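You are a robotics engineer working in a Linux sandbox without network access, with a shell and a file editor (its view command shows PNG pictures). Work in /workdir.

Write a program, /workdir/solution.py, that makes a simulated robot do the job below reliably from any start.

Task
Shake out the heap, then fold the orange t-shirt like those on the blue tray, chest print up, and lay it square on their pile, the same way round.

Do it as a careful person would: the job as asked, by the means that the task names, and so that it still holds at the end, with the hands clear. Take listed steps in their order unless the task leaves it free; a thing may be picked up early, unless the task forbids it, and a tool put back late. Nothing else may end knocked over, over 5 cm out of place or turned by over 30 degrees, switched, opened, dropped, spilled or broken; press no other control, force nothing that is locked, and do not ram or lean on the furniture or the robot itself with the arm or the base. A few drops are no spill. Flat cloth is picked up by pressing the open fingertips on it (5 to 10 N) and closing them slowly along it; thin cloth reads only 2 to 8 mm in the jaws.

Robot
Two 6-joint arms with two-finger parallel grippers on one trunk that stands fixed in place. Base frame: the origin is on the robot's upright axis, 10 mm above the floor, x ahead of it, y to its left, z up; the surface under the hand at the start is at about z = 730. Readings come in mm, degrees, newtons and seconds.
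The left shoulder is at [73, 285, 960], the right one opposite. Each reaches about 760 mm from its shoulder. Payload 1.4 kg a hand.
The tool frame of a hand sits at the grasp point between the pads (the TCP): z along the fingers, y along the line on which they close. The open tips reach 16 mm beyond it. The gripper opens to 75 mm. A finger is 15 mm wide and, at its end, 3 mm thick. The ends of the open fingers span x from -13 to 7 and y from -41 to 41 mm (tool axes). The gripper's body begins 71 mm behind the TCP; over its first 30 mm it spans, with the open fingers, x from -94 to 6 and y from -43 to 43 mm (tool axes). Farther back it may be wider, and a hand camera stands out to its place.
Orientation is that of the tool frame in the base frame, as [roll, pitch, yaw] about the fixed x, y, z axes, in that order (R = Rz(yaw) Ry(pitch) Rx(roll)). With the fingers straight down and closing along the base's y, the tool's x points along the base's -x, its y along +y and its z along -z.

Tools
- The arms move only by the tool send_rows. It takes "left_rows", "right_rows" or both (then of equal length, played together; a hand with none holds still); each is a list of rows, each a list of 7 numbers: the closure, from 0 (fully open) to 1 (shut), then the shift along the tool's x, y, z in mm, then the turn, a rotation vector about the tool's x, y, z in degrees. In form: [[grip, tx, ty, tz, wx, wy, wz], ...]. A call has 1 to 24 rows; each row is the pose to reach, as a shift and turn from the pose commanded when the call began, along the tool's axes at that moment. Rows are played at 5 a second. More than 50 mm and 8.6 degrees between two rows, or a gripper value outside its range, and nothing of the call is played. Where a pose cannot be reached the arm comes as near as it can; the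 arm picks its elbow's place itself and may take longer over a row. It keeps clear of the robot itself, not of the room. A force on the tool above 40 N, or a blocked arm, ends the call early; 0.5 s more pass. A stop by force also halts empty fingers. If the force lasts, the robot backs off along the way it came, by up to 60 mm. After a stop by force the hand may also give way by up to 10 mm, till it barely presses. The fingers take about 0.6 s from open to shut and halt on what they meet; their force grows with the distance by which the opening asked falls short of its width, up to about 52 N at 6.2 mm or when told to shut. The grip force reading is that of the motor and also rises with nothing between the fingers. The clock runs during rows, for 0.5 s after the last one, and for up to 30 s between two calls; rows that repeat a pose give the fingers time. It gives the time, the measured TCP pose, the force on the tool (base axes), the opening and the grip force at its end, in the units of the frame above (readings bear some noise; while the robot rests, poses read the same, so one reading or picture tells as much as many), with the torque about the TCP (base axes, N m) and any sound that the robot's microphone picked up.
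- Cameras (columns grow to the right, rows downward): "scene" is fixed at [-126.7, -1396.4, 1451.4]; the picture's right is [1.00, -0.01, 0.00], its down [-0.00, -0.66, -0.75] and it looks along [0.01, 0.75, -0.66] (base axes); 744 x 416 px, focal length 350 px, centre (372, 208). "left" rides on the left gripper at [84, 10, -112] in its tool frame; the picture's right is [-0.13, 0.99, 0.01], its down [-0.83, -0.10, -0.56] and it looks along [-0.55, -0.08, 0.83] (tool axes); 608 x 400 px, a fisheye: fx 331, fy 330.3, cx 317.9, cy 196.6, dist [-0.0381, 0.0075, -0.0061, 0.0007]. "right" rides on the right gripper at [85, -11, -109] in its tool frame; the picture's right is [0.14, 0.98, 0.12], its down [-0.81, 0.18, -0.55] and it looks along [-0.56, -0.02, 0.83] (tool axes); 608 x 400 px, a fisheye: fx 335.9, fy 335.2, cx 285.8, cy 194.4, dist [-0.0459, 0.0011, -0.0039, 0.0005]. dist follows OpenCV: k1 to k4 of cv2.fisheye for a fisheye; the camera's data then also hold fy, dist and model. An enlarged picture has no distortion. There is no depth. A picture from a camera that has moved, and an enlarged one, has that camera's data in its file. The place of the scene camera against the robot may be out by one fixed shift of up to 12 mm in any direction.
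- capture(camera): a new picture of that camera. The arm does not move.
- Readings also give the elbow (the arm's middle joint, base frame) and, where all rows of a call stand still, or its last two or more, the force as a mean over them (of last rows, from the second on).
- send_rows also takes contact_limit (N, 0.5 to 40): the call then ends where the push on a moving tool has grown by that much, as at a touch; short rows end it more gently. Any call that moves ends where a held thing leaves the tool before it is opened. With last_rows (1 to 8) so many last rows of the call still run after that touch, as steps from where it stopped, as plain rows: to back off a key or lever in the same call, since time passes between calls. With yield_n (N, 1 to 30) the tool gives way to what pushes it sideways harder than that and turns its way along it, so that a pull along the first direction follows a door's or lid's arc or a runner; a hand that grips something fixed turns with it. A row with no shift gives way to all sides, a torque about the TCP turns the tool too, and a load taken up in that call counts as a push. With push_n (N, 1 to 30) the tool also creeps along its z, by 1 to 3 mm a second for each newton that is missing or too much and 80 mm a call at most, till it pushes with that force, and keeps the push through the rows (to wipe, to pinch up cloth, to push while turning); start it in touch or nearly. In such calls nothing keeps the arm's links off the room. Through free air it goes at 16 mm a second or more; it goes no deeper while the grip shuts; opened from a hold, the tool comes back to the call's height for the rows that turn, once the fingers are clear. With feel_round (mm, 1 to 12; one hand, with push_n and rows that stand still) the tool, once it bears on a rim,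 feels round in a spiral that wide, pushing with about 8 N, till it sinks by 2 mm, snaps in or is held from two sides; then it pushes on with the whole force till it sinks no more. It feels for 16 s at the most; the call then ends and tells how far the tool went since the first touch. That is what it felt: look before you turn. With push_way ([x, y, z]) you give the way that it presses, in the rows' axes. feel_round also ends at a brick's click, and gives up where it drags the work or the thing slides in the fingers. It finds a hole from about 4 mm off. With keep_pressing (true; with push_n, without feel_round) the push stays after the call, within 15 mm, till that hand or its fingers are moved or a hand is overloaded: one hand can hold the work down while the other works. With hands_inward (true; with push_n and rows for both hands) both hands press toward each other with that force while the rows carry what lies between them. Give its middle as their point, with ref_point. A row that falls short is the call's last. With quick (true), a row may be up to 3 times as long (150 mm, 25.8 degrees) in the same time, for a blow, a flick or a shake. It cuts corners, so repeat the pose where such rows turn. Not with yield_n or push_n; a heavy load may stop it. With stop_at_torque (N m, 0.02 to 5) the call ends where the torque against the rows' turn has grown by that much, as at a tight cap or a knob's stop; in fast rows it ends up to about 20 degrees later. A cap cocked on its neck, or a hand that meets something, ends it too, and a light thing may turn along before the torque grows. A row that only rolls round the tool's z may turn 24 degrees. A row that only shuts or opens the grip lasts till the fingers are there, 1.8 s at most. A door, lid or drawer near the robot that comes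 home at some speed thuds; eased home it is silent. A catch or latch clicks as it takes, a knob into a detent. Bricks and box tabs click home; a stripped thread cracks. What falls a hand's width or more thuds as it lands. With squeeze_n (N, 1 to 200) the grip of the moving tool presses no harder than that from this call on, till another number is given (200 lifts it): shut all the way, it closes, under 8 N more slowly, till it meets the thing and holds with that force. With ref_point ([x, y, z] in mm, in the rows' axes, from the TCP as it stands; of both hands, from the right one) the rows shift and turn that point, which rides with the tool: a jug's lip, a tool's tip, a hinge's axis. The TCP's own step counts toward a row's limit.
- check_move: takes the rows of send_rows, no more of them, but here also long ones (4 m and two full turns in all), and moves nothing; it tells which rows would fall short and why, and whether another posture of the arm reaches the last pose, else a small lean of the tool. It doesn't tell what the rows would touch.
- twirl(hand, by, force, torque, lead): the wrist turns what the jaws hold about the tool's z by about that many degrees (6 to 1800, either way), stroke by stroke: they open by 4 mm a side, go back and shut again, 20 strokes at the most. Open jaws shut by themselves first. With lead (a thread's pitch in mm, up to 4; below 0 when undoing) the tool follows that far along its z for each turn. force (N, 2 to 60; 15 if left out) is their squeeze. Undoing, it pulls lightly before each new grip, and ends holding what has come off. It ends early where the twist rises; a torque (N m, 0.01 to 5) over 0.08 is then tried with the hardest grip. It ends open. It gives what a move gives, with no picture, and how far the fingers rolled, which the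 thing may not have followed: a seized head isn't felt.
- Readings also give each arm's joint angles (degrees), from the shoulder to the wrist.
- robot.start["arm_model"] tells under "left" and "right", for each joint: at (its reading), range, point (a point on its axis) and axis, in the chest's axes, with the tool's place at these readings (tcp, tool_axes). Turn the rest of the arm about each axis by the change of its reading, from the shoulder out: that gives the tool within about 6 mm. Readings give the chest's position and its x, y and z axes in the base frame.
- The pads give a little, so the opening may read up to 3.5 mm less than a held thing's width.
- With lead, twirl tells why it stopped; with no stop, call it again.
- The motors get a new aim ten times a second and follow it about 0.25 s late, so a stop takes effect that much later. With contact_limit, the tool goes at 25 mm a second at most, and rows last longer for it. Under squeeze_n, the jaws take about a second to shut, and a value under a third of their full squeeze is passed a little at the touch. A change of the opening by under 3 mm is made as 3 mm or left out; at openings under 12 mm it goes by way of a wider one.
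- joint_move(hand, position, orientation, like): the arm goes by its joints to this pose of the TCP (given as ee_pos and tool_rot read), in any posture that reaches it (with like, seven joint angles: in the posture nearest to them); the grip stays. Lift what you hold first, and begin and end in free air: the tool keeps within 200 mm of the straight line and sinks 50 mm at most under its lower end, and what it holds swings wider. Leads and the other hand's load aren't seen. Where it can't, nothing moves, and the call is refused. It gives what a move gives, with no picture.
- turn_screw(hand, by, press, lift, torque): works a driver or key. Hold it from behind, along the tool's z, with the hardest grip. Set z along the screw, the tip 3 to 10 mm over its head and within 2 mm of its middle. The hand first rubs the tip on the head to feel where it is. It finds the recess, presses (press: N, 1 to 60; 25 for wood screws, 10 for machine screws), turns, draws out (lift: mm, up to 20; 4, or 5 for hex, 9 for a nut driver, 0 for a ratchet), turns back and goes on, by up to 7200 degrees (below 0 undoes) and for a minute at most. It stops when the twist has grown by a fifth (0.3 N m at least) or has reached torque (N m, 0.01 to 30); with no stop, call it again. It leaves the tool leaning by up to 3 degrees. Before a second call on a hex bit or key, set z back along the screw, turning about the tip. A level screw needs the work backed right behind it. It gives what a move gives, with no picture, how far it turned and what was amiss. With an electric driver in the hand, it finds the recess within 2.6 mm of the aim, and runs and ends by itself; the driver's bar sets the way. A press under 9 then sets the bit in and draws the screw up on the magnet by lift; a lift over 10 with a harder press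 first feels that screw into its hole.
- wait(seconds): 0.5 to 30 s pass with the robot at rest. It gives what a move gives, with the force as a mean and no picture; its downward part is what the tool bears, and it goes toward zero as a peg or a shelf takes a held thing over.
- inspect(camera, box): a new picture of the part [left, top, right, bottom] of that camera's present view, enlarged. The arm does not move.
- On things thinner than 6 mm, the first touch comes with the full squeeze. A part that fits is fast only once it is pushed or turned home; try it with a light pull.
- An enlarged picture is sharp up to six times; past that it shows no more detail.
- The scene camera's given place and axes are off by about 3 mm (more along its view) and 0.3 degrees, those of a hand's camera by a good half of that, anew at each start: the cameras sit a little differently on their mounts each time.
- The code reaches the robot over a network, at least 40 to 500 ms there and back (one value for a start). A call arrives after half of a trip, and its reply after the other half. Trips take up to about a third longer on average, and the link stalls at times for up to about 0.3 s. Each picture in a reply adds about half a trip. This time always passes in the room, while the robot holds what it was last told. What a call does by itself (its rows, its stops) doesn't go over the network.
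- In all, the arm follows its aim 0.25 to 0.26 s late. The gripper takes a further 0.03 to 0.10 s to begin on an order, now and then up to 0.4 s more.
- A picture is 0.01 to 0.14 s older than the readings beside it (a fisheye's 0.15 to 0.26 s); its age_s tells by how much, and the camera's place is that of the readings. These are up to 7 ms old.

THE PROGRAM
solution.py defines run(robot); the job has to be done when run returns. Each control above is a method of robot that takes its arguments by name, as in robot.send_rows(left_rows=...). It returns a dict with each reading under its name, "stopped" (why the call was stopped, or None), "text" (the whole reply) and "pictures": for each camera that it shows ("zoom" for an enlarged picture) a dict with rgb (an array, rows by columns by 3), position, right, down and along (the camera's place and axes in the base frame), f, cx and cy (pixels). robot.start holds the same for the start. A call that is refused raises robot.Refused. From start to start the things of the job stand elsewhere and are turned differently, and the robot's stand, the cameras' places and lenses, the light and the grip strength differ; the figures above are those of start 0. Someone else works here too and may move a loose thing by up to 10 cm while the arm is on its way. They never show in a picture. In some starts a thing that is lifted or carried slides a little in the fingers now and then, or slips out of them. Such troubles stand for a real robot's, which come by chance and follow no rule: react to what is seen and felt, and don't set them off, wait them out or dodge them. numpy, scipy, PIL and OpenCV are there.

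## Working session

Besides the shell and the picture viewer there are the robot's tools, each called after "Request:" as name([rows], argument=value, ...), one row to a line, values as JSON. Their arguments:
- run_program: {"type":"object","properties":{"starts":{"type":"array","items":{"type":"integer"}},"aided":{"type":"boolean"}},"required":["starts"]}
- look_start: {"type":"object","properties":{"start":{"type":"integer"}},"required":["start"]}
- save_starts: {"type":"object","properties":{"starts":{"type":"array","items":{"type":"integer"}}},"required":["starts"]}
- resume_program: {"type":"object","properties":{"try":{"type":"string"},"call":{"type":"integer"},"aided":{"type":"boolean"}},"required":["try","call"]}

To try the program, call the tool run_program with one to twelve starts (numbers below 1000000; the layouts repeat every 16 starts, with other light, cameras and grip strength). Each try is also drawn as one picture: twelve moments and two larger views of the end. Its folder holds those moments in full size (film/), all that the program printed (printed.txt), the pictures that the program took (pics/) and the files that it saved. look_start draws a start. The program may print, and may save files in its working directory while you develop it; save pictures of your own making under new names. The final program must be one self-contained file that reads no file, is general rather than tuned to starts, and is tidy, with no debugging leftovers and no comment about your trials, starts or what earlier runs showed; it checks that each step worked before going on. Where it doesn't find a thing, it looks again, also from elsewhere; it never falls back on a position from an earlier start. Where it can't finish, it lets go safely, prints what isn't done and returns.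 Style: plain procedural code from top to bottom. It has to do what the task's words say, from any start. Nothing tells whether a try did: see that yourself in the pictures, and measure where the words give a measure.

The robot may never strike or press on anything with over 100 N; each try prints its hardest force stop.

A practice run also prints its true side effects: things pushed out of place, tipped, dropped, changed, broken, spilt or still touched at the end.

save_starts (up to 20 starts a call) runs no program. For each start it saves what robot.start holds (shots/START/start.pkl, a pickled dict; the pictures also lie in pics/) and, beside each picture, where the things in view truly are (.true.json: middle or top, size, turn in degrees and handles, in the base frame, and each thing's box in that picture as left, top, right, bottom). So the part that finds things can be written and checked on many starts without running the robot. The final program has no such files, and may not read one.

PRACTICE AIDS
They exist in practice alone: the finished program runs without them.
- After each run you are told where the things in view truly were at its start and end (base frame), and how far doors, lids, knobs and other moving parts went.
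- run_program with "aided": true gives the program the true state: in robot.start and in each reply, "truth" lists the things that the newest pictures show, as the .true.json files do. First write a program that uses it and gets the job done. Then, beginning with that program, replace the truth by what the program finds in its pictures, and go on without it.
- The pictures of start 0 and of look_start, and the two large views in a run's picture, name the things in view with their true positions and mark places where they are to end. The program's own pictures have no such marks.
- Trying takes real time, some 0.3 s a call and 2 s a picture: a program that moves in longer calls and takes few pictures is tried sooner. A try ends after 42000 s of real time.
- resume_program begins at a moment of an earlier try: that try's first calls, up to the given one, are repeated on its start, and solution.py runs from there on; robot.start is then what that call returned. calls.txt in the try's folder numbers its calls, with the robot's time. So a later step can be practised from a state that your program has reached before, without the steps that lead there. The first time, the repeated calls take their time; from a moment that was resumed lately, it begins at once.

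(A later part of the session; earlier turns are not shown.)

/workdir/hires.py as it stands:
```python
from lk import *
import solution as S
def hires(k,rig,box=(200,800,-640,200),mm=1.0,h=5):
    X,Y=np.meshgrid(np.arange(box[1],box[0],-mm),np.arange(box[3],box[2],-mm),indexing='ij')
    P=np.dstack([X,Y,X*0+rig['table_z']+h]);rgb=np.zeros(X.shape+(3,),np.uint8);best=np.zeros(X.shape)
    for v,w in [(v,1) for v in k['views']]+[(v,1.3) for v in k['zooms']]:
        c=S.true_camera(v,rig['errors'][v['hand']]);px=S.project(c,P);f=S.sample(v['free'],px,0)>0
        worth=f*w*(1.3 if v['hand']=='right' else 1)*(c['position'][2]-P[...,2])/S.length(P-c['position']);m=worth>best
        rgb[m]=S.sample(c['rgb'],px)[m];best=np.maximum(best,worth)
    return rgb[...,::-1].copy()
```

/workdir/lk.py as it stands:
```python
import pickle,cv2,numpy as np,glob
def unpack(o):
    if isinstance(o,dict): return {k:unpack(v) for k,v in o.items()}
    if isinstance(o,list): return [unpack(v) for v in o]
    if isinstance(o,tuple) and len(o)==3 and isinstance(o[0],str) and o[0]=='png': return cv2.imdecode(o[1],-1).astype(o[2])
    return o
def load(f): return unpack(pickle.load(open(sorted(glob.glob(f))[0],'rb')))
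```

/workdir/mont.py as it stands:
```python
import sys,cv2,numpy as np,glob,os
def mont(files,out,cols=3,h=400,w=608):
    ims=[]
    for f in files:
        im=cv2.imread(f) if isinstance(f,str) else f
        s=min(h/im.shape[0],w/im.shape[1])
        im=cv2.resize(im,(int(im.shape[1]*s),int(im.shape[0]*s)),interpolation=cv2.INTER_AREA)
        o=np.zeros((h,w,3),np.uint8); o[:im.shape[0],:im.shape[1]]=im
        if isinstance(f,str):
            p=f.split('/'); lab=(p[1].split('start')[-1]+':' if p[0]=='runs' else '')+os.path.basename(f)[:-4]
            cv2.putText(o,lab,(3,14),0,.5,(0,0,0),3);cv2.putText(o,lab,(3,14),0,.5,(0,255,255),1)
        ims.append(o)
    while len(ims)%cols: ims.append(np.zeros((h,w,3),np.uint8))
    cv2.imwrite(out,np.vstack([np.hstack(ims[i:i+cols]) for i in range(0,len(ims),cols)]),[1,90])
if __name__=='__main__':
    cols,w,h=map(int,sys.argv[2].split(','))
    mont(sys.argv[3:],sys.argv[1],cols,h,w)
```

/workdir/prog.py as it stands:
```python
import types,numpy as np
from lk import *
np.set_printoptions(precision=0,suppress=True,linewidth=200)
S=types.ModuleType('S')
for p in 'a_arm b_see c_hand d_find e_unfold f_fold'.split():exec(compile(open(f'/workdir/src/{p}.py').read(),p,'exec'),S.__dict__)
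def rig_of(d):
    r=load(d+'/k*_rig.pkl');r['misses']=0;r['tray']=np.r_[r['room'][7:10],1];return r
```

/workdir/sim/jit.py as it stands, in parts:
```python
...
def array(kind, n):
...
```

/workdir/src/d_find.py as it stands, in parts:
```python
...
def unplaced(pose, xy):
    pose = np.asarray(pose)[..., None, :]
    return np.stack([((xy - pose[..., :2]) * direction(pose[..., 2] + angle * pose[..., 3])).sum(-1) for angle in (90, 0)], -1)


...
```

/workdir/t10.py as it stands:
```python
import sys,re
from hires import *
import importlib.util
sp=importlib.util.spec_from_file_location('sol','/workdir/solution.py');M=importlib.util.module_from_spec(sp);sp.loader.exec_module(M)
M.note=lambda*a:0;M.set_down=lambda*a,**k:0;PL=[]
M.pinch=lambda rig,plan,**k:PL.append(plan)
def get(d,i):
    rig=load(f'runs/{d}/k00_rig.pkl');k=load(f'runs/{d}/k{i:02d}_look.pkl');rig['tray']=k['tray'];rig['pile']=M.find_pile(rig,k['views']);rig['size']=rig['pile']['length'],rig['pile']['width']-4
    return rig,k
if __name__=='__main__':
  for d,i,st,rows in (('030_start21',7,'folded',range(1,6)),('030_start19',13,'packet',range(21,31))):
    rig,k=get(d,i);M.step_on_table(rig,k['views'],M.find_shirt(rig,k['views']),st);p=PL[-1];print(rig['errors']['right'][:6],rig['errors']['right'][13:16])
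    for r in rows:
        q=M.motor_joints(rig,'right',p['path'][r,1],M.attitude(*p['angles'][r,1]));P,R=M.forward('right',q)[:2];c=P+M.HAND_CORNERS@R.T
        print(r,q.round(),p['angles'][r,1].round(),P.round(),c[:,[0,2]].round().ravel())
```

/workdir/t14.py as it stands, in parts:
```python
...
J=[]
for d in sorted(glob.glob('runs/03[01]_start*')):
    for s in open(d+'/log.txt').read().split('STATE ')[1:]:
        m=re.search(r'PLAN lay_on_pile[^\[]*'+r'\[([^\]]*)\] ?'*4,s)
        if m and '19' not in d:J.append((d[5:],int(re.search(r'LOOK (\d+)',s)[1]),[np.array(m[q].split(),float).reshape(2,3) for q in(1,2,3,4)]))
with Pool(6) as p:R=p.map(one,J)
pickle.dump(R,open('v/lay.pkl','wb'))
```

```bash
cd /workdir && export OMP_NUM_THREADS=1 && cat cache2.py; sed -n '/STATE heap/,/LOOK 3/p' runs/033_start34/log.txt | grep -v "n[0-9] Q\|TRAY" | head -30 | cut -c1-200; python - <<'E'
import sys;sys.path.insert(0,'/workdir')
from hires import *
from mont import mont
rig=load('runs/033_start34/k00_rig.pkl');ims=[];print(rig['table'],rig['table_yaw'],rig['room'])
for i in(1,2,3):
    k=load(f'runs/033_start34/k{i:02d}_look.pkl');print(k['truth']['orange t-shirt'])
    ims.append(np.vstack([cv2.resize(hires(k,rig,(100,800,-750,300),2),(600,400)),cv2.resize(k['side']['rgb'][...,::-1],(600,420))]))
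cv2.imwrite('v/m.jpg',np.hstack(ims))
E
```

```text
"""cache2.py run starts -> v/s_RUN.pkl: sights with state and truth"""
from prog import *
import sys,re
D={}
for n in sys.argv[2].split(','):
    d=f'runs/{sys.argv[1]}_start{n}';rig=rig_of(d);rig={k:v for k,v in rig.items() if k!='reply'}
    for s in open(d+'/log.txt').read().split('STATE ')[1:]:
        i=re.search(r'LOOK (\d+)',s)
        if not i:continue
        i=int(i[1]);k=load(f'{d}/k{i:02d}_look.pkl');r={**rig,'tray':k['tray']};g=S.find_shirt(r,k['views'])
        if g is None:continue
        m=re.search(r'\nPLAN (\w+)[^\[]*\[([^\]]*)\]',s)
        del g['field'];g.update(rig=r,truth=k['truth'].get('orange t-shirt'),state=s.split()[0],jpg=cv2.imencode('.jpg',S.from_above(r,k['views'],7.)[0][...,::-1])[1],op=m and m[1],grips=m and np.array(m[2].split(),float).reshape(-1,3))
        for q in('shirt','free'):g[q]=np.packbits(g[q])
        D[int(n),i]=g
pickle.dump(D,open(f'v/s_{sys.argv[1]}_{sys.argv[2]}.pkl','wb'))
STATE heap None calls 32
[40.8 +8.4 w4/45] send_rows n17 Q  l: [ 502.1  308.2 1175.1] F[-4.   2.7 -4.3] g0.0/32.4 r: [ 501.  -307.1 1178.2] F[-2.6 -0.7 -2.6] g0.0/31.4
[46.3 +5.5 w3/51] send_rows n17 Q  l: [ 475.8  156.3 1201.6] F[-0.3 -0.7 -0.5] g0.0/32.4 r: [ 472.7 -155.5 1200.7] F[0.2 0.  0. ] g0.0/31.8
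LOOK 1
PILE [617.6 341.5 169.2   1. ] (np.float64(339.439340899373), np.float64(272.99727020725874))
PLAN shake_with_one_hand 37 6.0 14 0 [ 286.  -192.   737.1] [10.8 -8.5  0. ] [580.1 127.2 762.1] [16.3 32.1 35.6]
[58.6 +6.3 w3/66] send_rows n10 Q  l: [ 312.9  329.2 1203. ] F[-0.2 -0.3 -4. ] g0.0/32.7 r: [ 317.7 -176.3  921.2] F[ 0.9 -0.1  0.3] g50.6/0.1
[62.7 +4.1 w103/169] send_rows n13 Q  r: [ 297.3 -194.1  755.7] F[ 2.5 -0.7 11.3] g6.1/35.9
[68.7 +6.0 w178/347] send_rows n24 Q  r: [ 374.  -403.9 1333.3] F[ 0.8  0.3 -1.6] g4.7/46.3
[73.0 +4.3 w93/439] send_rows n15 Q  r: [550.4  93.6 945.8] F[6.5 3.7 0.6] g35.6/0.2
STATE bunch None calls 49
[76.8 +3.8 w78/517] send_rows n15 Q  l: [ 503.9  307.5 1178.6] F[ 1.2 -1.   2.3] g0.0/32.7 r: [ 502.5 -305.4 1172.9] F[ 2.1  0.2 -0.2] g0.0/6.6
[82.3 +5.5 w60/592] send_rows n17 Q  l: [ 472.7  154.7 1202.3] F[0.8 0.8 1.3] g0.0/32.5 r: [ 475.5 -156.5 1194.1] F[ 2.2  0.3 -0.5] g0.0/7.8
LOOK 2
PLAN shake_with_one_hand 37 7.0 18 0 [ 448.  -212.   737.1] [0.6 2.3 0. ] [579.9 129.2 762.1] [16.4 32.3 35.8]
[94.2 +5.7 w48/758] send_rows n10 Q  l: [ 314.1  328.1 1204.3] F[ 0.9 -0.4  1.6] g0.0/32.8 r: [ 456.7 -213.5  922.1] F[2.9 1.  0.3] g50.4/0.0
[98.1 +3.9 w7/764] send_rows n13 Q  r: [ 451.5 -214.5  752. ] F[ 0.4 -0.4  5.2] g0.0/1.2
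TROUBLE the fingers caught nothing
[100.4 +2.3 w1/766] send_rows n2   l: [ 314.2  327.5 1204. ] F[ 0.8 -0.5  0.3] g34.0/0.1 r: [ 451.3 -214.7  753.6] F[ 0.2  0.2 -0.6] g34.0/0.1
STATE bunch None calls 68
[108.0 +6.1 w2/770] send_rows n15 Q  l: [ 479.9  341.6 1181.8] F[-0.7  1.2 -1.4] g0.0/42.0 r: [ 480.7 -340.8 1179.9] F[-1.7  0.4 -1. ] g0.0/42.5
[113.3 +5.3 w3/775] send_rows n17 Q  l: [ 460.4  185.6 1204.3] F[-2.2 -1.3 -2.2] g0.0/42.8 r: [ 461.8 -183.2 1202. ] F[-4.1  1.6 -4.2] g0.0/41.9
LOOK 3
STATE heap None calls 85
[131.3 +6.5 w3/791] send_rows n17 Q  l: [ 453.5  373.2 1182.6] F[-3.1  0.2 -4. ] g0.0/17.6 r: [ 454.  -374.4 1183.6] F[ 0.5 -0.3  1. ] g0.0/42.1
[136.8 +5.5 w3/795] send_rows n17 Q  l: [ 445.8  207.6 1206.7] F[-2.3 -0.6 -3.3] g0.0/17.6 r: [ 445.7 -209.5 1206.4] F[ 0.   0.2 -0.1] g0.0/42.0
LOOK 4
TROUBLE the loose shirt is not in sight
[146.9 +4.2 w1/806] send_rows n2   l: [ 318.8  360.2 1152.1] F[-0.4 -0.3  0. ] g34.0/0.0 r: [ 319.5 -362.4 1152.5] F[-0.5 -0.3 -0.5] g34.0/0.1
[148.0 +1.1 w1/807] send_rows n1   l: [ 318.8  360.2 1152.1] F[-0.1 -0.2  0.2] g34.0/0.0 r: [ 319.5 -362.4 1152.5] F[-0.4  0.5  0.1] g34.0/0.1
[[ 272.6 -570.6]
 [ 180.8  625.2]
 [ 986.5  687. ]
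 [1078.3 -508.8]] 4.3890590745371005 [ 228.1 1036.2 -589.8  609.5    4.4  734.1   69.2  454.3  371.5  -11.4  316.3  396.1    9. ]
{'name': 'orange t-shirt', 'centre': [443.0, -206.0, 769.0], 'corners': [[398.0, -341.0, 755.0], [578.0, -243.0, 772.0], [424.0, -60.0, 754.0], [261.0, -199.0, 747.0]], 'top_z': 852.0, 'own_corners': [[455.0, -157.0, 747.0], [428.0, -265.0, 750.0], [264.0, -199.0, 738.0], [533.0, -177.0, 738.0]], 'lies_open': 0.17, 'neck': [370.0, -287.0, 739.0]}
{'name': 'orange t-shirt', 'centre': [285.0, -405.0, 909.0], 'corners': [[258.0, -517.0, 732.0], [385.0, -433.0, 779.0], [330.0, -330.0, 997.0], [208.0, -309.0, 774.0]], 'top_z': 1218.0, 'own_corners': [[195.0, -367.0, 677.0], [254.0, -449.0, 862.0], [338.0, -344.0, 995.0], [251.0, -358.0, 682.0]], 'lies_open': 0.08, 'neck': [326.0, -399.0, 804.0]}
{'name': 'orange t-shirt', 'centre': [168.0, -427.0, 26.0], 'corners': [[291.0, -548.0, -1.0], [317.0, -373.0, 21.0], [-54.0, -429.0, 1.0], [-61.0, -512.0, -1.0]], 'top_z': 92.0, 'own_corners': [[323.0, -424.0, 25.0], [265.0, -552.0, -1.0], [-57.0, -493.0, 6.0], [251.0, -430.0, 53.0]], 'lies_open': 0.18, 'neck': [58.0, -464.0, 34.0]}
```

View /workdir/v/m.jpg

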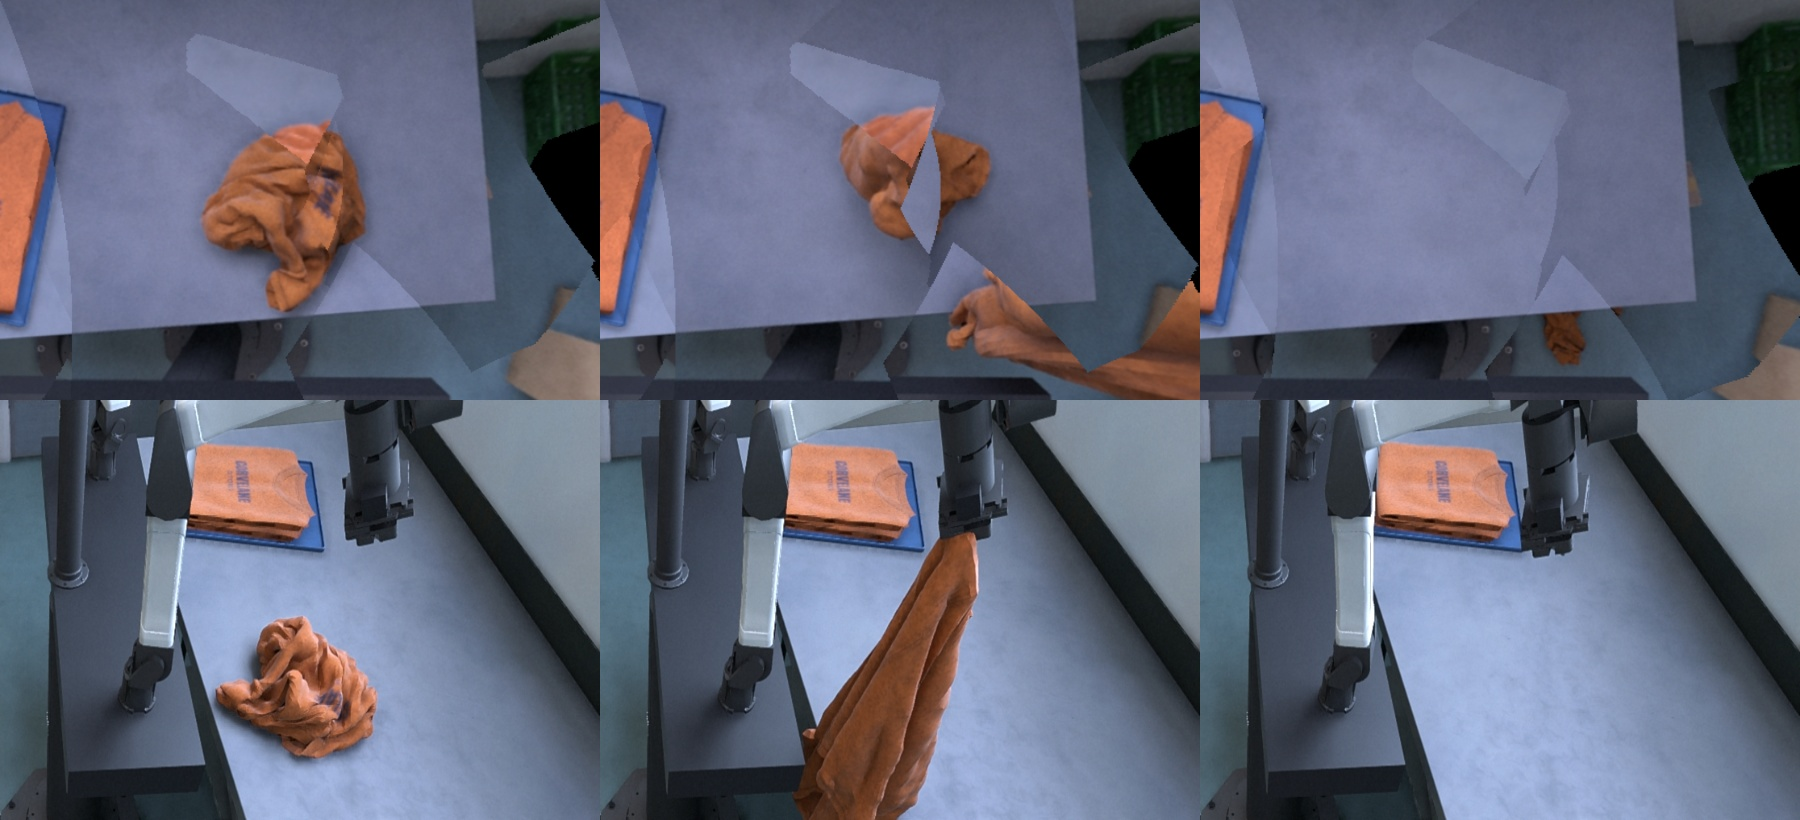

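```bash
cd /workdir && export OMP_NUM_THREADS=1 && (for s in 30,32,36 40,41,43 42,44 46,49,51; do python cache2.py 033 $s > /dev/null 2>&1 & done) ; for n in 44 41; do grep -B3 "TROUBLE cloth" runs/033_start$n/log.txt | grep send_rows | sed 's/F\[[^]]*\]//g' | cut -c1-150; done; for n in 40 51 49; do grep -B4 "TROUBLE a move" runs/033_start$n/log.txt | cut -c1-420; done; grep -h -A3 NOPLAN runs/033_start42/log.txt | cut -c1-250 | head -4
```

```text
[64.1 +4.4 w3/368] send_rows n17 Q  l: [ 475.4  156.3 1197.8]  g0.0/32.1 r: [ 477.4 -155.1 1204.7]  g1.0/0.1
[66.3 +2.2 w1/371] send_rows n6 Q  l: [ 476.3  407.9 1237.2]  g0.0/32.6 r: [ 507.8 -344.2 1148.3]  g1.0/0.0
[68.1 +1.8 w1/373] send_rows n4 Q  l: [ 379.7  338.8 1173.6]  g0.0/32.9 r: [ 368.9 -337.1 1178.2]  g1.0/0.0
[150.5 +4.6 w3/922] send_rows n17 Q  l: [ 475.9  154.8 1206.9]  g1.0/0.1 r: [ 474.1 -153.9 1201.7]  g0.5/0.1
[152.8 +2.3 w1/925] send_rows n6 Q  l: [ 467.9  408.  1237.8]  g1.0/0.1 r: [ 506.1 -344.3 1144.5]  g0.5/0.1
[154.8 +2.0 w1/928] send_rows n4 Q  l: [ 376.2  340.9 1170.2]  g1.0/0.0 r: [ 371.8 -338.2 1174.3]  g0.5/0.1
[726.4 +4.6 w2/4004] send_rows n17 Q  l: [ 476.   157.2 1201.7]  g0.0/0.1 r: [ 473.2 -156.3 1200.3]  g1.0/0.0
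[728.5 +2.1 w1/4006] send_rows n6 Q  l: [ 469.6  408.7 1235.6]  g0.0/0.0 r: [ 505.3 -343.7 1142.3]  g1.0/0.0
[730.3 +1.8 w1/4008] send_rows n4 Q  l: [ 375.1  341.1 1173.4]  g0.0/0.1 r: [ 370.5 -336.6 1174.3]  g1.0/0.1
[1013.5 +4.4 w2/5170] send_rows n17 Q  l: [ 472.5  155.3 1205.6]  g0.0/0.1 r: [ 476.9 -156.4 1205.3]  g1.0/0.1
[1015.5 +2.0 w1/5172] send_rows n5 Q  l: [ 480.   301.7 1237.1]  g0.0/0.1 r: [ 506.6 -342.  1142.5]  g1.0/0.0
[1017.1 +1.6 w1/5174] send_rows n3 Q  l: [ 370.7  341.5 1173.2]  g0.0/0.0 r: [ 372.7 -337.9 1173.3]  g1.0/0.2
[641.6 +4.7 w2/3690] send_rows n17 Q  l: [ 472.6  153.9 1201.7]  g0.0/0.0 r: [ 476.  -154.5 1199.7]  g1.0/0.0
[644.0 +2.4 w1/3692] send_rows n5 Q  l: [ 479.   258.7 1236.9]  g0.0/0.1 r: [ 505.9 -341.3 1143.6]  g1.0/0.1
[646.2 +2.2 w1/3695] send_rows n4 Q  l: [ 376.2  337.4 1170.7]  g0.0/0.1 r: [ 374.3 -337.5 1174.4]  g1.0/0.0
[2010.1 +4.0 w45/10376] send_rows n13 Q  l: [ 343.4 -100.1  757.9] F[0.3 1.6 8.4] g6.4/44.3 r: [ 521.5 -106.1  754.9] F[4.  2.9 8.9] g6.6/43.8
[2015.8 +5.7 w99/10476] send_rows n24 Q  l: [257.9 382.9 806.4] F[-0.3 -0.4  0. ] g35.8/0.0 r: [274.4 206.5 811.6] F[1.1 0.3 0.4] g35.5/0.1
[2017.0 +1.2 w20/10495] send_rows n7 Q  l: [221.3 395.5 810.3] F[-0.5 -1.9  0.5] g35.8/0.1 r: [229.4 194.8 810.4] F[ 3.2  6.7 -0.5] g35.5/0.0
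    TEXT left hand out of reach, approached as far as the arm can: row 3 (row 3: the arm would meet the robot's body; short by 3.0 mm and 1.0 degrees)
TROUBLE a move ended early (it fell short)
[1162.3 +4.4 w41/5660] send_rows n13 Q  l: [362.  -79.7 750.5] F[ 0.7 -0.2  7.6] g6.2/46.6 r: [524.5 -97.4 757.9] F[ 2.   1.5 10.5] g7.3/43.8
[1168.4 +6.1 w109/5769] send_rows n24 Q  l: [253.2 350.9 807.9] F[-1.2  0.2 -0.1] g35.6/0.1 r: [255.7 173.7 807.1] F[-0.7 -1.  -0.5] g36.1/0.1
[1170.0 +1.6 w22/5791] send_rows n7 Q  l: [214.9 360.7 810.3] F[ 3.2  0.8 -1.7] g35.6/0.0 r: [217.6 165.1 803.7] F[ 4.   6.6 -1.8] g36.1/0.0
    TEXT left hand out of reach, approached as far as the arm can: row 3 (row 3: the arm would meet the robot's body; short by 6.0 mm and 2.0 degrees)
TROUBLE a move ended early (it fell short)
[214.3 +4.4 w2/1351] send_rows n8 Q  l: [ 314.1  327.4 1203.9] F[0.4 0.4 0.5] g0.0/31.8 r: [ 361.7 -396.1  923.6] F[-3.6  0.4 -1.7] g49.8/0.0
[218.1 +3.8 w49/1399] send_rows n13 Q  r: [ 341.9 -389.   754.7] F[1.4 0.3 8.5] g1.5/42.1
[220.4 +2.3 w43/1442] send_rows n24 Q stopped in row 8 (right hand): the held thing left the tool; the commanded pose is now the measured one r: [ 342.4 -454.2 1372.7] F[ 0.3  2.7 -2.1] g0.0/22.5
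    TEXT stopped in row 8 (right hand): the held thing left the tool; the commanded pose is now the measured one
TROUBLE a move ended early (stopped in row 8 (right hand): the held thing left the tool; the commanded pose is now the measured one)
NOPLAN lift_and_stretch [  8.   8.   8.   6.   5.   8.   8.   8.   7.   7.  -3. -16. -27. -36. -40. -40. -40.] [11 11 11 11 11 11 11 11 11 11 11 11 11 11 11 11 11] [ 277.2  -75.2  747.3  534.  -576.   747.3] [187.1   8.9  -0.   85.2 -16.4  -0. ]
TROUBLE the hands cannot go the way that is needed
[1009.6 +5.1 w1/5110] send_rows n2   l: [ 375.8  337.4 1173.9] F[-0.7 -0.4 -0.1] g34.0/0.0 r: [ 378.6 -339.7 1164.4] F[-0.7 -0.3 -3.5] g34.0/0.2
[1010.7 +1.1 w1/5111] send_rows n1   l: [ 375.8  337.4 1173.9] F[0.  0.4 0.4] g34.0/0.1 r: [ 378.6 -339.7 1164.4] F[-1.4 -0.2 -3.7] g34.0/0.0
```

```bash
cd /workdir && export OMP_NUM_THREADS=1 && grep -n "def take_view" -A22 src/b_see.py; python - <<'E'
import sys;sys.path.insert(0,'/workdir')
from hires import *
from mont import mont
k=load(f'runs/033_start34/k02_look.pkl');ims=[]
for v in k['views'][1::2]+k['views'][::2]:
    im=v['cam']['rgb'][...,::-1].copy();cv2.drawContours(im,cv2.findContours(v['free'].astype(np.uint8),1,1)[0],-1,(0,255,0),1);ims.append(im)
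mont(ims,'v/m.jpg',4,310,470)
E
```

```text
39:def take_view(rig, hand, box=None):
40-    """A picture of a hand's camera, with the arm's posture and the pixels that its shut fingers leave free."""
41-    if box is None:
42-        cam = rig["robot"].capture(camera=hand)["pictures"][hand]
43-    else:
44-        cam = rig["robot"].inspect(camera=hand, box=[int(v) for v in box])["pictures"]["zoom"]
45-    p, R = read_pose(rig["reply"], hand)
46-    free = np.ones(cam["rgb"].shape[:2], np.uint8)
47-    for part in ([[8, -5, 22], [8, 5, 22], [8, 38, -71], [8, -38, -71]], [[10, -62, -62], [10, 62, -62], [10, 62, -150], [10, -62, -150]]):
48-        corners = p + np.array(part, float) @ R.T
49-        rim = np.vstack([np.linspace(a, b, 12) for a, b in zip(corners, np.roll(corners, -1, 0))])
50-        cv2.fillPoly(free, [np.clip(project(cam, rim), -9999, 9999).astype(np.int32)], 0)
51-    if box is None:
52-        v, u = np.indices(free.shape)
53-        free[np.hypot(u - cam["cx"], v - cam["cy"]) > 0.98 * cam["f"]] = 0
54-    free[[0, 1, -2, -1]] = free[:, [0, 1, -2, -1]] = 0
55-    q = read_joints(rig, hand)
56-    return {"hand": hand, "cam": cam, "q": q, "read": (p, R), "torque": gravity_torque(*forward(hand, q)[1:]), "free": free}
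57-
58-
59-def true_camera(view, errors):
60-    """The camera's data corrected for the arm's errors."""
61-    hand, cam, (p0, R0) = view["hand"], dict(view["cam"]), view["read"]
```

View /workdir/v/m.jpg

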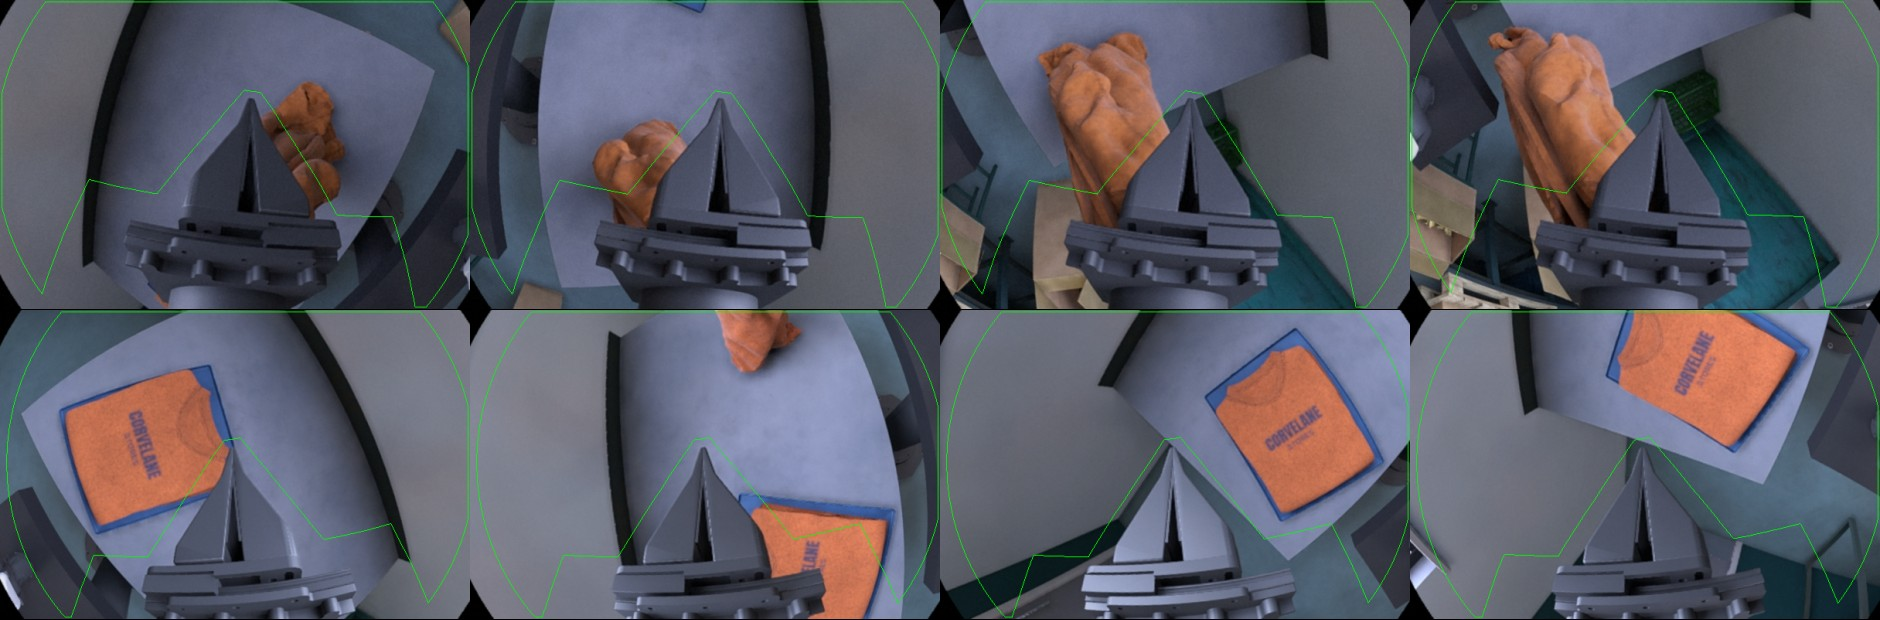

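```bash
cd /workdir && export OMP_NUM_THREADS=1 && sed -i "s#runs/03\[01\]_start\*#runs/'+sys.argv[1]+'_start*#; s#if m and '19' not in d#if m#" t14.py && cp v/lay.pkl v/lay0.pkl && python t14.py 033 && cat > t15.py <<'E'
from t10 import *
import pickle
R=pickle.load(open('v/lay.pkl','rb'))
f=lambda a:' '.join('%d,%d'%tuple(x) for x in np.atleast_2d(a))
u=lambda p,q:M.unplaced(p,np.atleast_2d(q)[:,:2]);D=[]
for r in R:
    pk=r['pk'];t=r['t0']
    a=r['after'][0];t1=a['T']['orange t-shirt'];P=a['pose'];hc=u(P,r['e'][2]).mean(0)
    n0=u(pk['pose'],t['neck'])[0];n1=u(P,t1['neck'])[0]*[-1,1]
    b=r['after'][1];t2=b['T']['orange t-shirt'];c=u(b['pose'],t2['corners'])*[-1,1];c=np.array(sorted(c,key=lambda p:(p[1]>170,p[0]<0)))
    p=max((v for q,v in b['T'].items() if q.startswith('folded')),key=lambda v:v['top_z'])
    sq=re.findall(r'LOOK %d\n(?:(?!LOOK).)*?SQUARE (\[.*?\]) (\[.*?\]) (\S+)'%(r['i']+2),open(f"runs/{r['d']}/log.txt").read(),re.S)[0]
    D.append(n1[0]+hc[0]-n0[0])
    print(r['d'][9:],r['i'],'w%d L%d h%d'%(pk['width'],pk['length'],pk['pose'][2]),'neck %d>%d d%d'%(n0[0],n1[0],D[-1]),'| S n',f(u(b['pose'],t2['neck'])*[-1,1]),'c',f(c),'hem',f(u(b['pose'],t2['own_corners'][0])*[-1,1]),'th%d'%(t2['top_z']-p['top_z']),'pile',f(u(b['pose'],p['centre'])*[-1,1]),'|',*[re.sub(r'\.\d?| {2,}',' ',x).replace('  ',' ') for x in sq[:2]],sq[2])
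print(np.mean(D),np.std(D))
E
python t15.py
```

```text
30 12 w271 L330 h82 neck 7>1 d-8 | S n 2,35 c 165,51 -138,37 114,348 -147,338 hem 135,38 th32 pile 1,161 | [23 21 -0 17 ] [15 21 ] 1.5
32 18 w268 L346 h88 neck 8>4 d-7 | S n 5,6 c 159,24 -122,4 109,342 -151,311 hem 79,49 th28 pile 2,165 | [19 20 11 5 ] [ 14 -16 ] -0.5
36 14 w271 L330 h82 neck -2>13 d12 | S n 13,-1 c 165,20 -132,9 127,336 -139,329 hem 127,33 th32 pile 3,164 | [30 15 18 4 ] [ 4 -11 ] 1.0
36 35 w274 L337 h82 neck 4>5 d0 | S n 0,5 c 145,24 -128,13 131,337 -144,332 hem 152,51 th27 pile 4,166 | [29 16 12 14 ] [19 -3 ] 3.3
36 51 w266 L341 h82 neck -3>19 d20 | S n 15,0 c 166,35 -114,8 124,355 -135,321 hem 130,77 th26 pile 5,165 | [33 4 14 20 ] [12 -4 ] 0.0
36 67 w282 L335 h79 neck -4>28 d32 | S n 24,-2 c 168,32 -117,3 127,348 -137,331 hem 131,44 th28 pile 5,167 | [31 11 21 14 ] [ 0 -4 ] -0.9
40 19 w276 L336 h84 neck 13>21 d4 | S n 16,13 c 158,31 -131,28 126,349 -140,329 hem 134,40 th28 pile 2,168 | [27 11 3 12 ] [ 5 -0 ] 0.8
40 66 w278 L339 h86 neck 4>26 d19 | S n 26,1 c 152,21 -118,10 127,358 -116,320 hem 110,60 th41 pile 4,166 | [19 6 17 22 ] [ 1 -7 ] -4.5
41 19 w266 L334 h88 neck 9>7 d-6 | S n 6,8 c 145,26 -134,26 119,334 -134,335 hem 119,19 th31 pile 2,169 | [10 6 12 5 ] [18 -3 ] 4.0
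41 36 w265 L331 h87 neck 13>15 d-1 | S n 14,13 c 155,44 -128,28 120,341 -142,337 hem 134,36 th25 pile 2,168 | [15 10 3 10 ] [18 4 ] 1.0
42 14 w275 L333 h81 neck 7>7 d-3 | S n 11,4 c 174,29 -120,14 142,328 -136,324 hem 150,48 th27 pile 4,167 | [32 6 9 2 ] [ 9 -15 ] 3.9
42 37 w278 L344 h83 neck 12>22 d7 | S n 18,-1 c 145,35 -130,15 131,352 -138,336 hem 139,93 th25 pile 4,167 | [30 12 18 15 ] [ 32 -14 ] 1.5
42 82 w290 L330 h79 neck 16>46 d28 | S n 46,1 c 110,-9 -107,5 135,339 -146,331 hem 109,58 th27 pile 5,164 | [29 16 16 9 ] [ 17 -10 ] -3.5
43 11 w262 L331 h81 neck 2>17 d12 | S n 18,11 c 162,42 -100,20 123,346 -148,327 hem 126,51 th25 pile 3,164 | [21 16 2 9 ] [14 -0 ] 1.1
44 12 w269 L333 h85 neck 12>-56 d-71 | S n -37,-8 c 164,20 -142,15 78,303 -165,314 hem 80,83 th35 pile 2,163 | [30 34 20 4 ] [44 -3 ] 4.9
44 31 w266 L336 h82 neck 11>19 d5 | S n 28,11 c 148,24 -109,14 121,344 -146,325 hem 130,35 th39 pile 4,162 | [21 13 1 8 ] [2 0 ] 0.5
46 17 w271 L331 h81 neck 18>27 d6 | S n 30,10 c 170,41 -130,21 118,337 -136,325 hem 148,25 th32 pile 1,164 | [32 7 5 3 ] [ 4 -0 ] -1.3
46 32 w276 L332 h81 neck 12>39 d24 | S n 38,11 c 157,31 -136,43 124,351 -138,330 hem 108,44 th25 pile 1,163 | [23 6 4 17 ] [-0 3 ] -1.7
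49 16 w267 L329 h79 neck 3>9 d5 | S n 14,9 c 148,16 -113,24 131,337 -128,327 hem 111,32 th29 pile 3,164 | [20 5 7 11 ] [-8 3 ] 2.1
51 17 w276 L342 h87 neck 0>10 d8 | S n -4,11 c 166,36 -122,13 132,356 -143,333 hem 181,97 th34 pile 1,168 | [55 9 6 26 ] [7 3 ] 1.0Traceback (most recent call last):
  File "/workdir/t15.py", line 12, in <module>
    sq=re.findall(r'LOOK %d\n(?:(?!LOOK).)*?SQUARE (\[.*?\]) (\[.*?\]) (\S+)'%(r['i']+2),open(f"runs/{r['d']}/log.txt").read(),re.S)[0]
       ~~~~~~~~~~~~~~~~~~~~~~~~~~~~~~~~~~~~~~~~~~~~~~~~~~~~~~~~~~~~~~~~~~~~~~~~~~~~~~~~~~~~~~~~~~~~~~~~~~~~~~~~~~~~~~~~~~~~~~~~~~~~~^^^
IndexError: list index out of range
```

```bash
cd /workdir && ls && wc src/*.py && cat b.sh build.sh ed.py && cat src/g_main.py
```

```text
__pycache__
a.log
b.log
b.sh
build.sh
cache.py
cache2.py
chain.py
ctl
e1.py
ed.py
fake.py
fin.py
fin.sh
fin2.py
fits.py
gs.py
hem.py
hem2.py
hires.py
lg.sh
lk.py
lm.py
mont.py
old
pics
pl.py
pl2.py
prog.py
q.py
q2.py
q3.py
runs
sg.py
shots
show.py
sim
sn.py
solution.py
sq.py
src
st.py
start0
t1.py
t10.py
t11.py
t12.py
t13.py
t14.py
t15.py
t16.py
t17.py
t18.py
t19.py
t2.py
t20.py
t21.py
t3.py
t4.py
t5.py
t6.py
t7.py
t8.py
t9.py
tc.py
tf.py
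tl.py
tm.py
tm2.py
tm3.py
tm4.py
top.log
tp.py
tq.py
tr.py
trn.py
tt.py
v
vw.py
w1.py
w2.py
w3.py
w4.py
w5.py
w6.py
wo.py
zc.py
  287  1913 14040 src/a_arm.py
  239  1618 12079 src/b_see.py
  169  1190  9245 src/c_hand.py
  269  1943 15083 src/d_find.py
  119   512  4669 src/dev.py
   69   198  2132 src/dev2.py
    3     9    35 src/dev3.py
  133  1143  8357 src/e_unfold.py
  162  1482 10522 src/f_fold.py
  120   663  5578 src/g_main.py
 1570 10671 81740 total
#!/bin/bash
cd /workdir; ./build.sh src/a_arm.py src/b_see.py src/c_hand.py src/d_find.py src/e_unfold.py src/f_fold.py src/dev.py src/g_main.py src/dev2.py src/dev3.py
#!/bin/bash
# build.sh parts... -> solution.py
cd /workdir; cat "$@" > solution.py; python3 -m py_compile solution.py
def sub(f,*pairs):
    f='/workdir/'+(f if '/' in f else f'src/{f}.py');s=open(f).read()
    for a,b in zip(pairs[::2],pairs[1::2]):
        assert s.count(a)>=1,(f,a)
        s=s.replace(a,b)
    open(f,'w').write(s)
def cut(f,a,b,new):
    f='/workdir/'+(f if '/' in f else f'src/{f}.py');s=open(f).read()
    i=s.index(a);j=s.index(b,i+1) if b else len(s)
    open(f,'w').write(s[:i]+new+s[j:])


# ---------------------------------------------------------------- the job

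MOST_STEPS, STEPS_FOR_A_NEW_START = 90, 25


def is_neat(shape, size):
    """Whether a folded shirt has this length and width, straight sides and full corners."""
    note("NEAT", shape["pose"], round(shape["length"]), round(shape["width"]), round(shape["fill"], 3), shape["sides"][:, ::4].round().ravel())
    bulges = np.abs(shape["sides"]) - shape["width"] / 2
    return (abs(shape["length"] - size[0]) < 0.05 * size[0] and abs(shape["width"] - size[1]) < 19
            and -25 < bulges.min() and bulges.max() < 14 and shape["fill"] > 0.96)


def step_on_table(rig, views, sight, state):
    """Makes the next fold if the last step came out well, else shakes the shirt out. Returns the state that should follow."""
    wanted, width = rig["size"]
    if state == "folded":
        pose, _, _, flat = recognise(rig, sight)
        far, crooked = far_fold(sight, pose)
        note("FAR", pose, flat, far, crooked, len(sight["print"]))
        if flat and len(sight["print"]) < 100 and np.abs(far - width / 2).max() < 18 and crooked < 14:
            rig["way"] = pose[2]
            fold_near_side(rig, sight, pose, width + 0.4 * (far.mean() - width / 2) - far)
            return "strip"
    if state == "strip":
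        strip = measure(sight["shirt"], rig["way"])
        grips = near_side_grips(strip)
        if not is_neat(strip, (HEM[1] - 10, width - 5)):
            shake_with_both_hands(rig, grips, rig["way"], length(grips[0] - grips[1]), (1, 0), 700)
            return "spread"
        if grips[:, 0].max() > 400:
            pull_nearer(rig, strip)
            return "strip"
        fold_in_half(rig, strip, wanted)
        return "packet"
    if state == "packet" and is_neat(measure(sight["shirt"], rig["way"]), (wanted - 5, width + 3)):
        rig["pile"] = find_pile(rig, views)
        if pile_strain(rig, rig["tray"]) > 22 + 6 * rig["repeats"]:
            taken = table_coordinates(rig, sight["rim"])[:, 1].max() - rig["room"][2] + 20
            shift_tray(rig, lambda poses: pile_strain(rig, poses) + 3 * np.maximum(taken - free_length(rig, poses), 0))
            return "packet"
        rig["bare_height"] = pile_height(rig, views)
        lay_on_pile(rig, measure(sight["shirt"], rig["way"]))
        return "laid"
    if state == "bunch" and free_length(rig) < 695 - 15 * rig["repeats"]:
        shift_tray(rig, lambda poses: np.maximum(725 - free_length(rig, poses), 0))
        return "bunch"
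    return shake_again(rig, sight, state)


def step_on_pile(rig, views, state, steps_left):
    """Smooths the shirt on the pile, and takes it off again if it does not lie square. Returns the state that should follow."""
    offset, error = judge_top_shirt(rig, views)
    note("JUDGE", offset, error)
    if state == "laid":
        smooth(rig, offset)
        return "smoothed"
    if error < 32 - 10 * steps_left / MOST_STEPS:
        if pile_height(rig, views) < rig["bare_height"] + 10:
            raise Trouble("the shirt is neither on the table nor on the pile")
        return "done" if state == "smoothed" else "laid"
    if steps_left < STEPS_FOR_A_NEW_START:
        return "askew"
    shake_with_one_hand(rig, placed(pile_pose(rig), [60, rig["size"][0] - 90])[0], PILE_HEIGHT + 2)
    return "bunch"


def next_step(rig, state, steps_left):
    """Looks at how things lie and makes one step. Returns the state that should follow."""
    views = look(rig)
    if "pile" not in rig:
        rig["pile"] = find_pile(rig, views)
        rig["size"] = rig["pile"]["length"], rig["pile"]["width"]
        note("PILE", rig["pile"]["pose"], rig["size"])
    sight = find_shirt(rig, views)
    if sight is not None:
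        return step_on_table(rig, views, sight, state)
    if rig["bare_height"] is None:
        raise Trouble("the loose shirt is not in sight")
    return step_on_pile(rig, views, state, steps_left)


def job(rig, state="heap"):
    """Goes from step to step till the shirt lies on the pile; returns the last state."""
    for steps_left in range(MOST_STEPS, 0, -1):
        try:
            before, state = state, next_step(rig, state, steps_left)
            rig.update(misses=0, repeats=rig["repeats"] + 1 if state == before else 0)
        except Trouble as trouble:
            print("Trying again:", trouble)
            rig["misses"] += 1
            lifted = any(holds(rig, hand) and fingertips(rig, hand)[2] > rig["table_z"] + 40 for hand in HANDS)
            if (lifted or rig["misses"] > 1) and state not in ("laid", "smoothed"):
                state = "heap"
            let_go_safely(rig)
        if state in ("done", "askew") or rig["misses"] > 6:
            break
    return state


def run(robot):
    rig = {"robot": robot, "reply": robot.start, "misses": 0, "repeats": 0, "shakes": 0, "tray_home": None, "bare_height": None}
    rig["aim"] = {hand: np.r_[read_joints(rig, hand), 1 - robot.start[hand + "_grip_width"] / 75] for hand in HANDS}
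    try:
        hold_still(rig)
        survey(rig)
    except Trouble as trouble:
        print(f"Not done: the shirt is untouched, because {trouble}.")
        return
    state = job(rig)
    if not put_tray_back(rig):
        print("Not done: the tray is not back in its place.")
    if state == "done":
        print("The shirt is folded and lies on the pile.")
    elif state in ("laid", "smoothed", "askew"):
        print("Not done: the shirt is on the pile, but not smooth and square on it.")
    else:
        print("Not done: the shirt is not folded and laid on the pile.")
```

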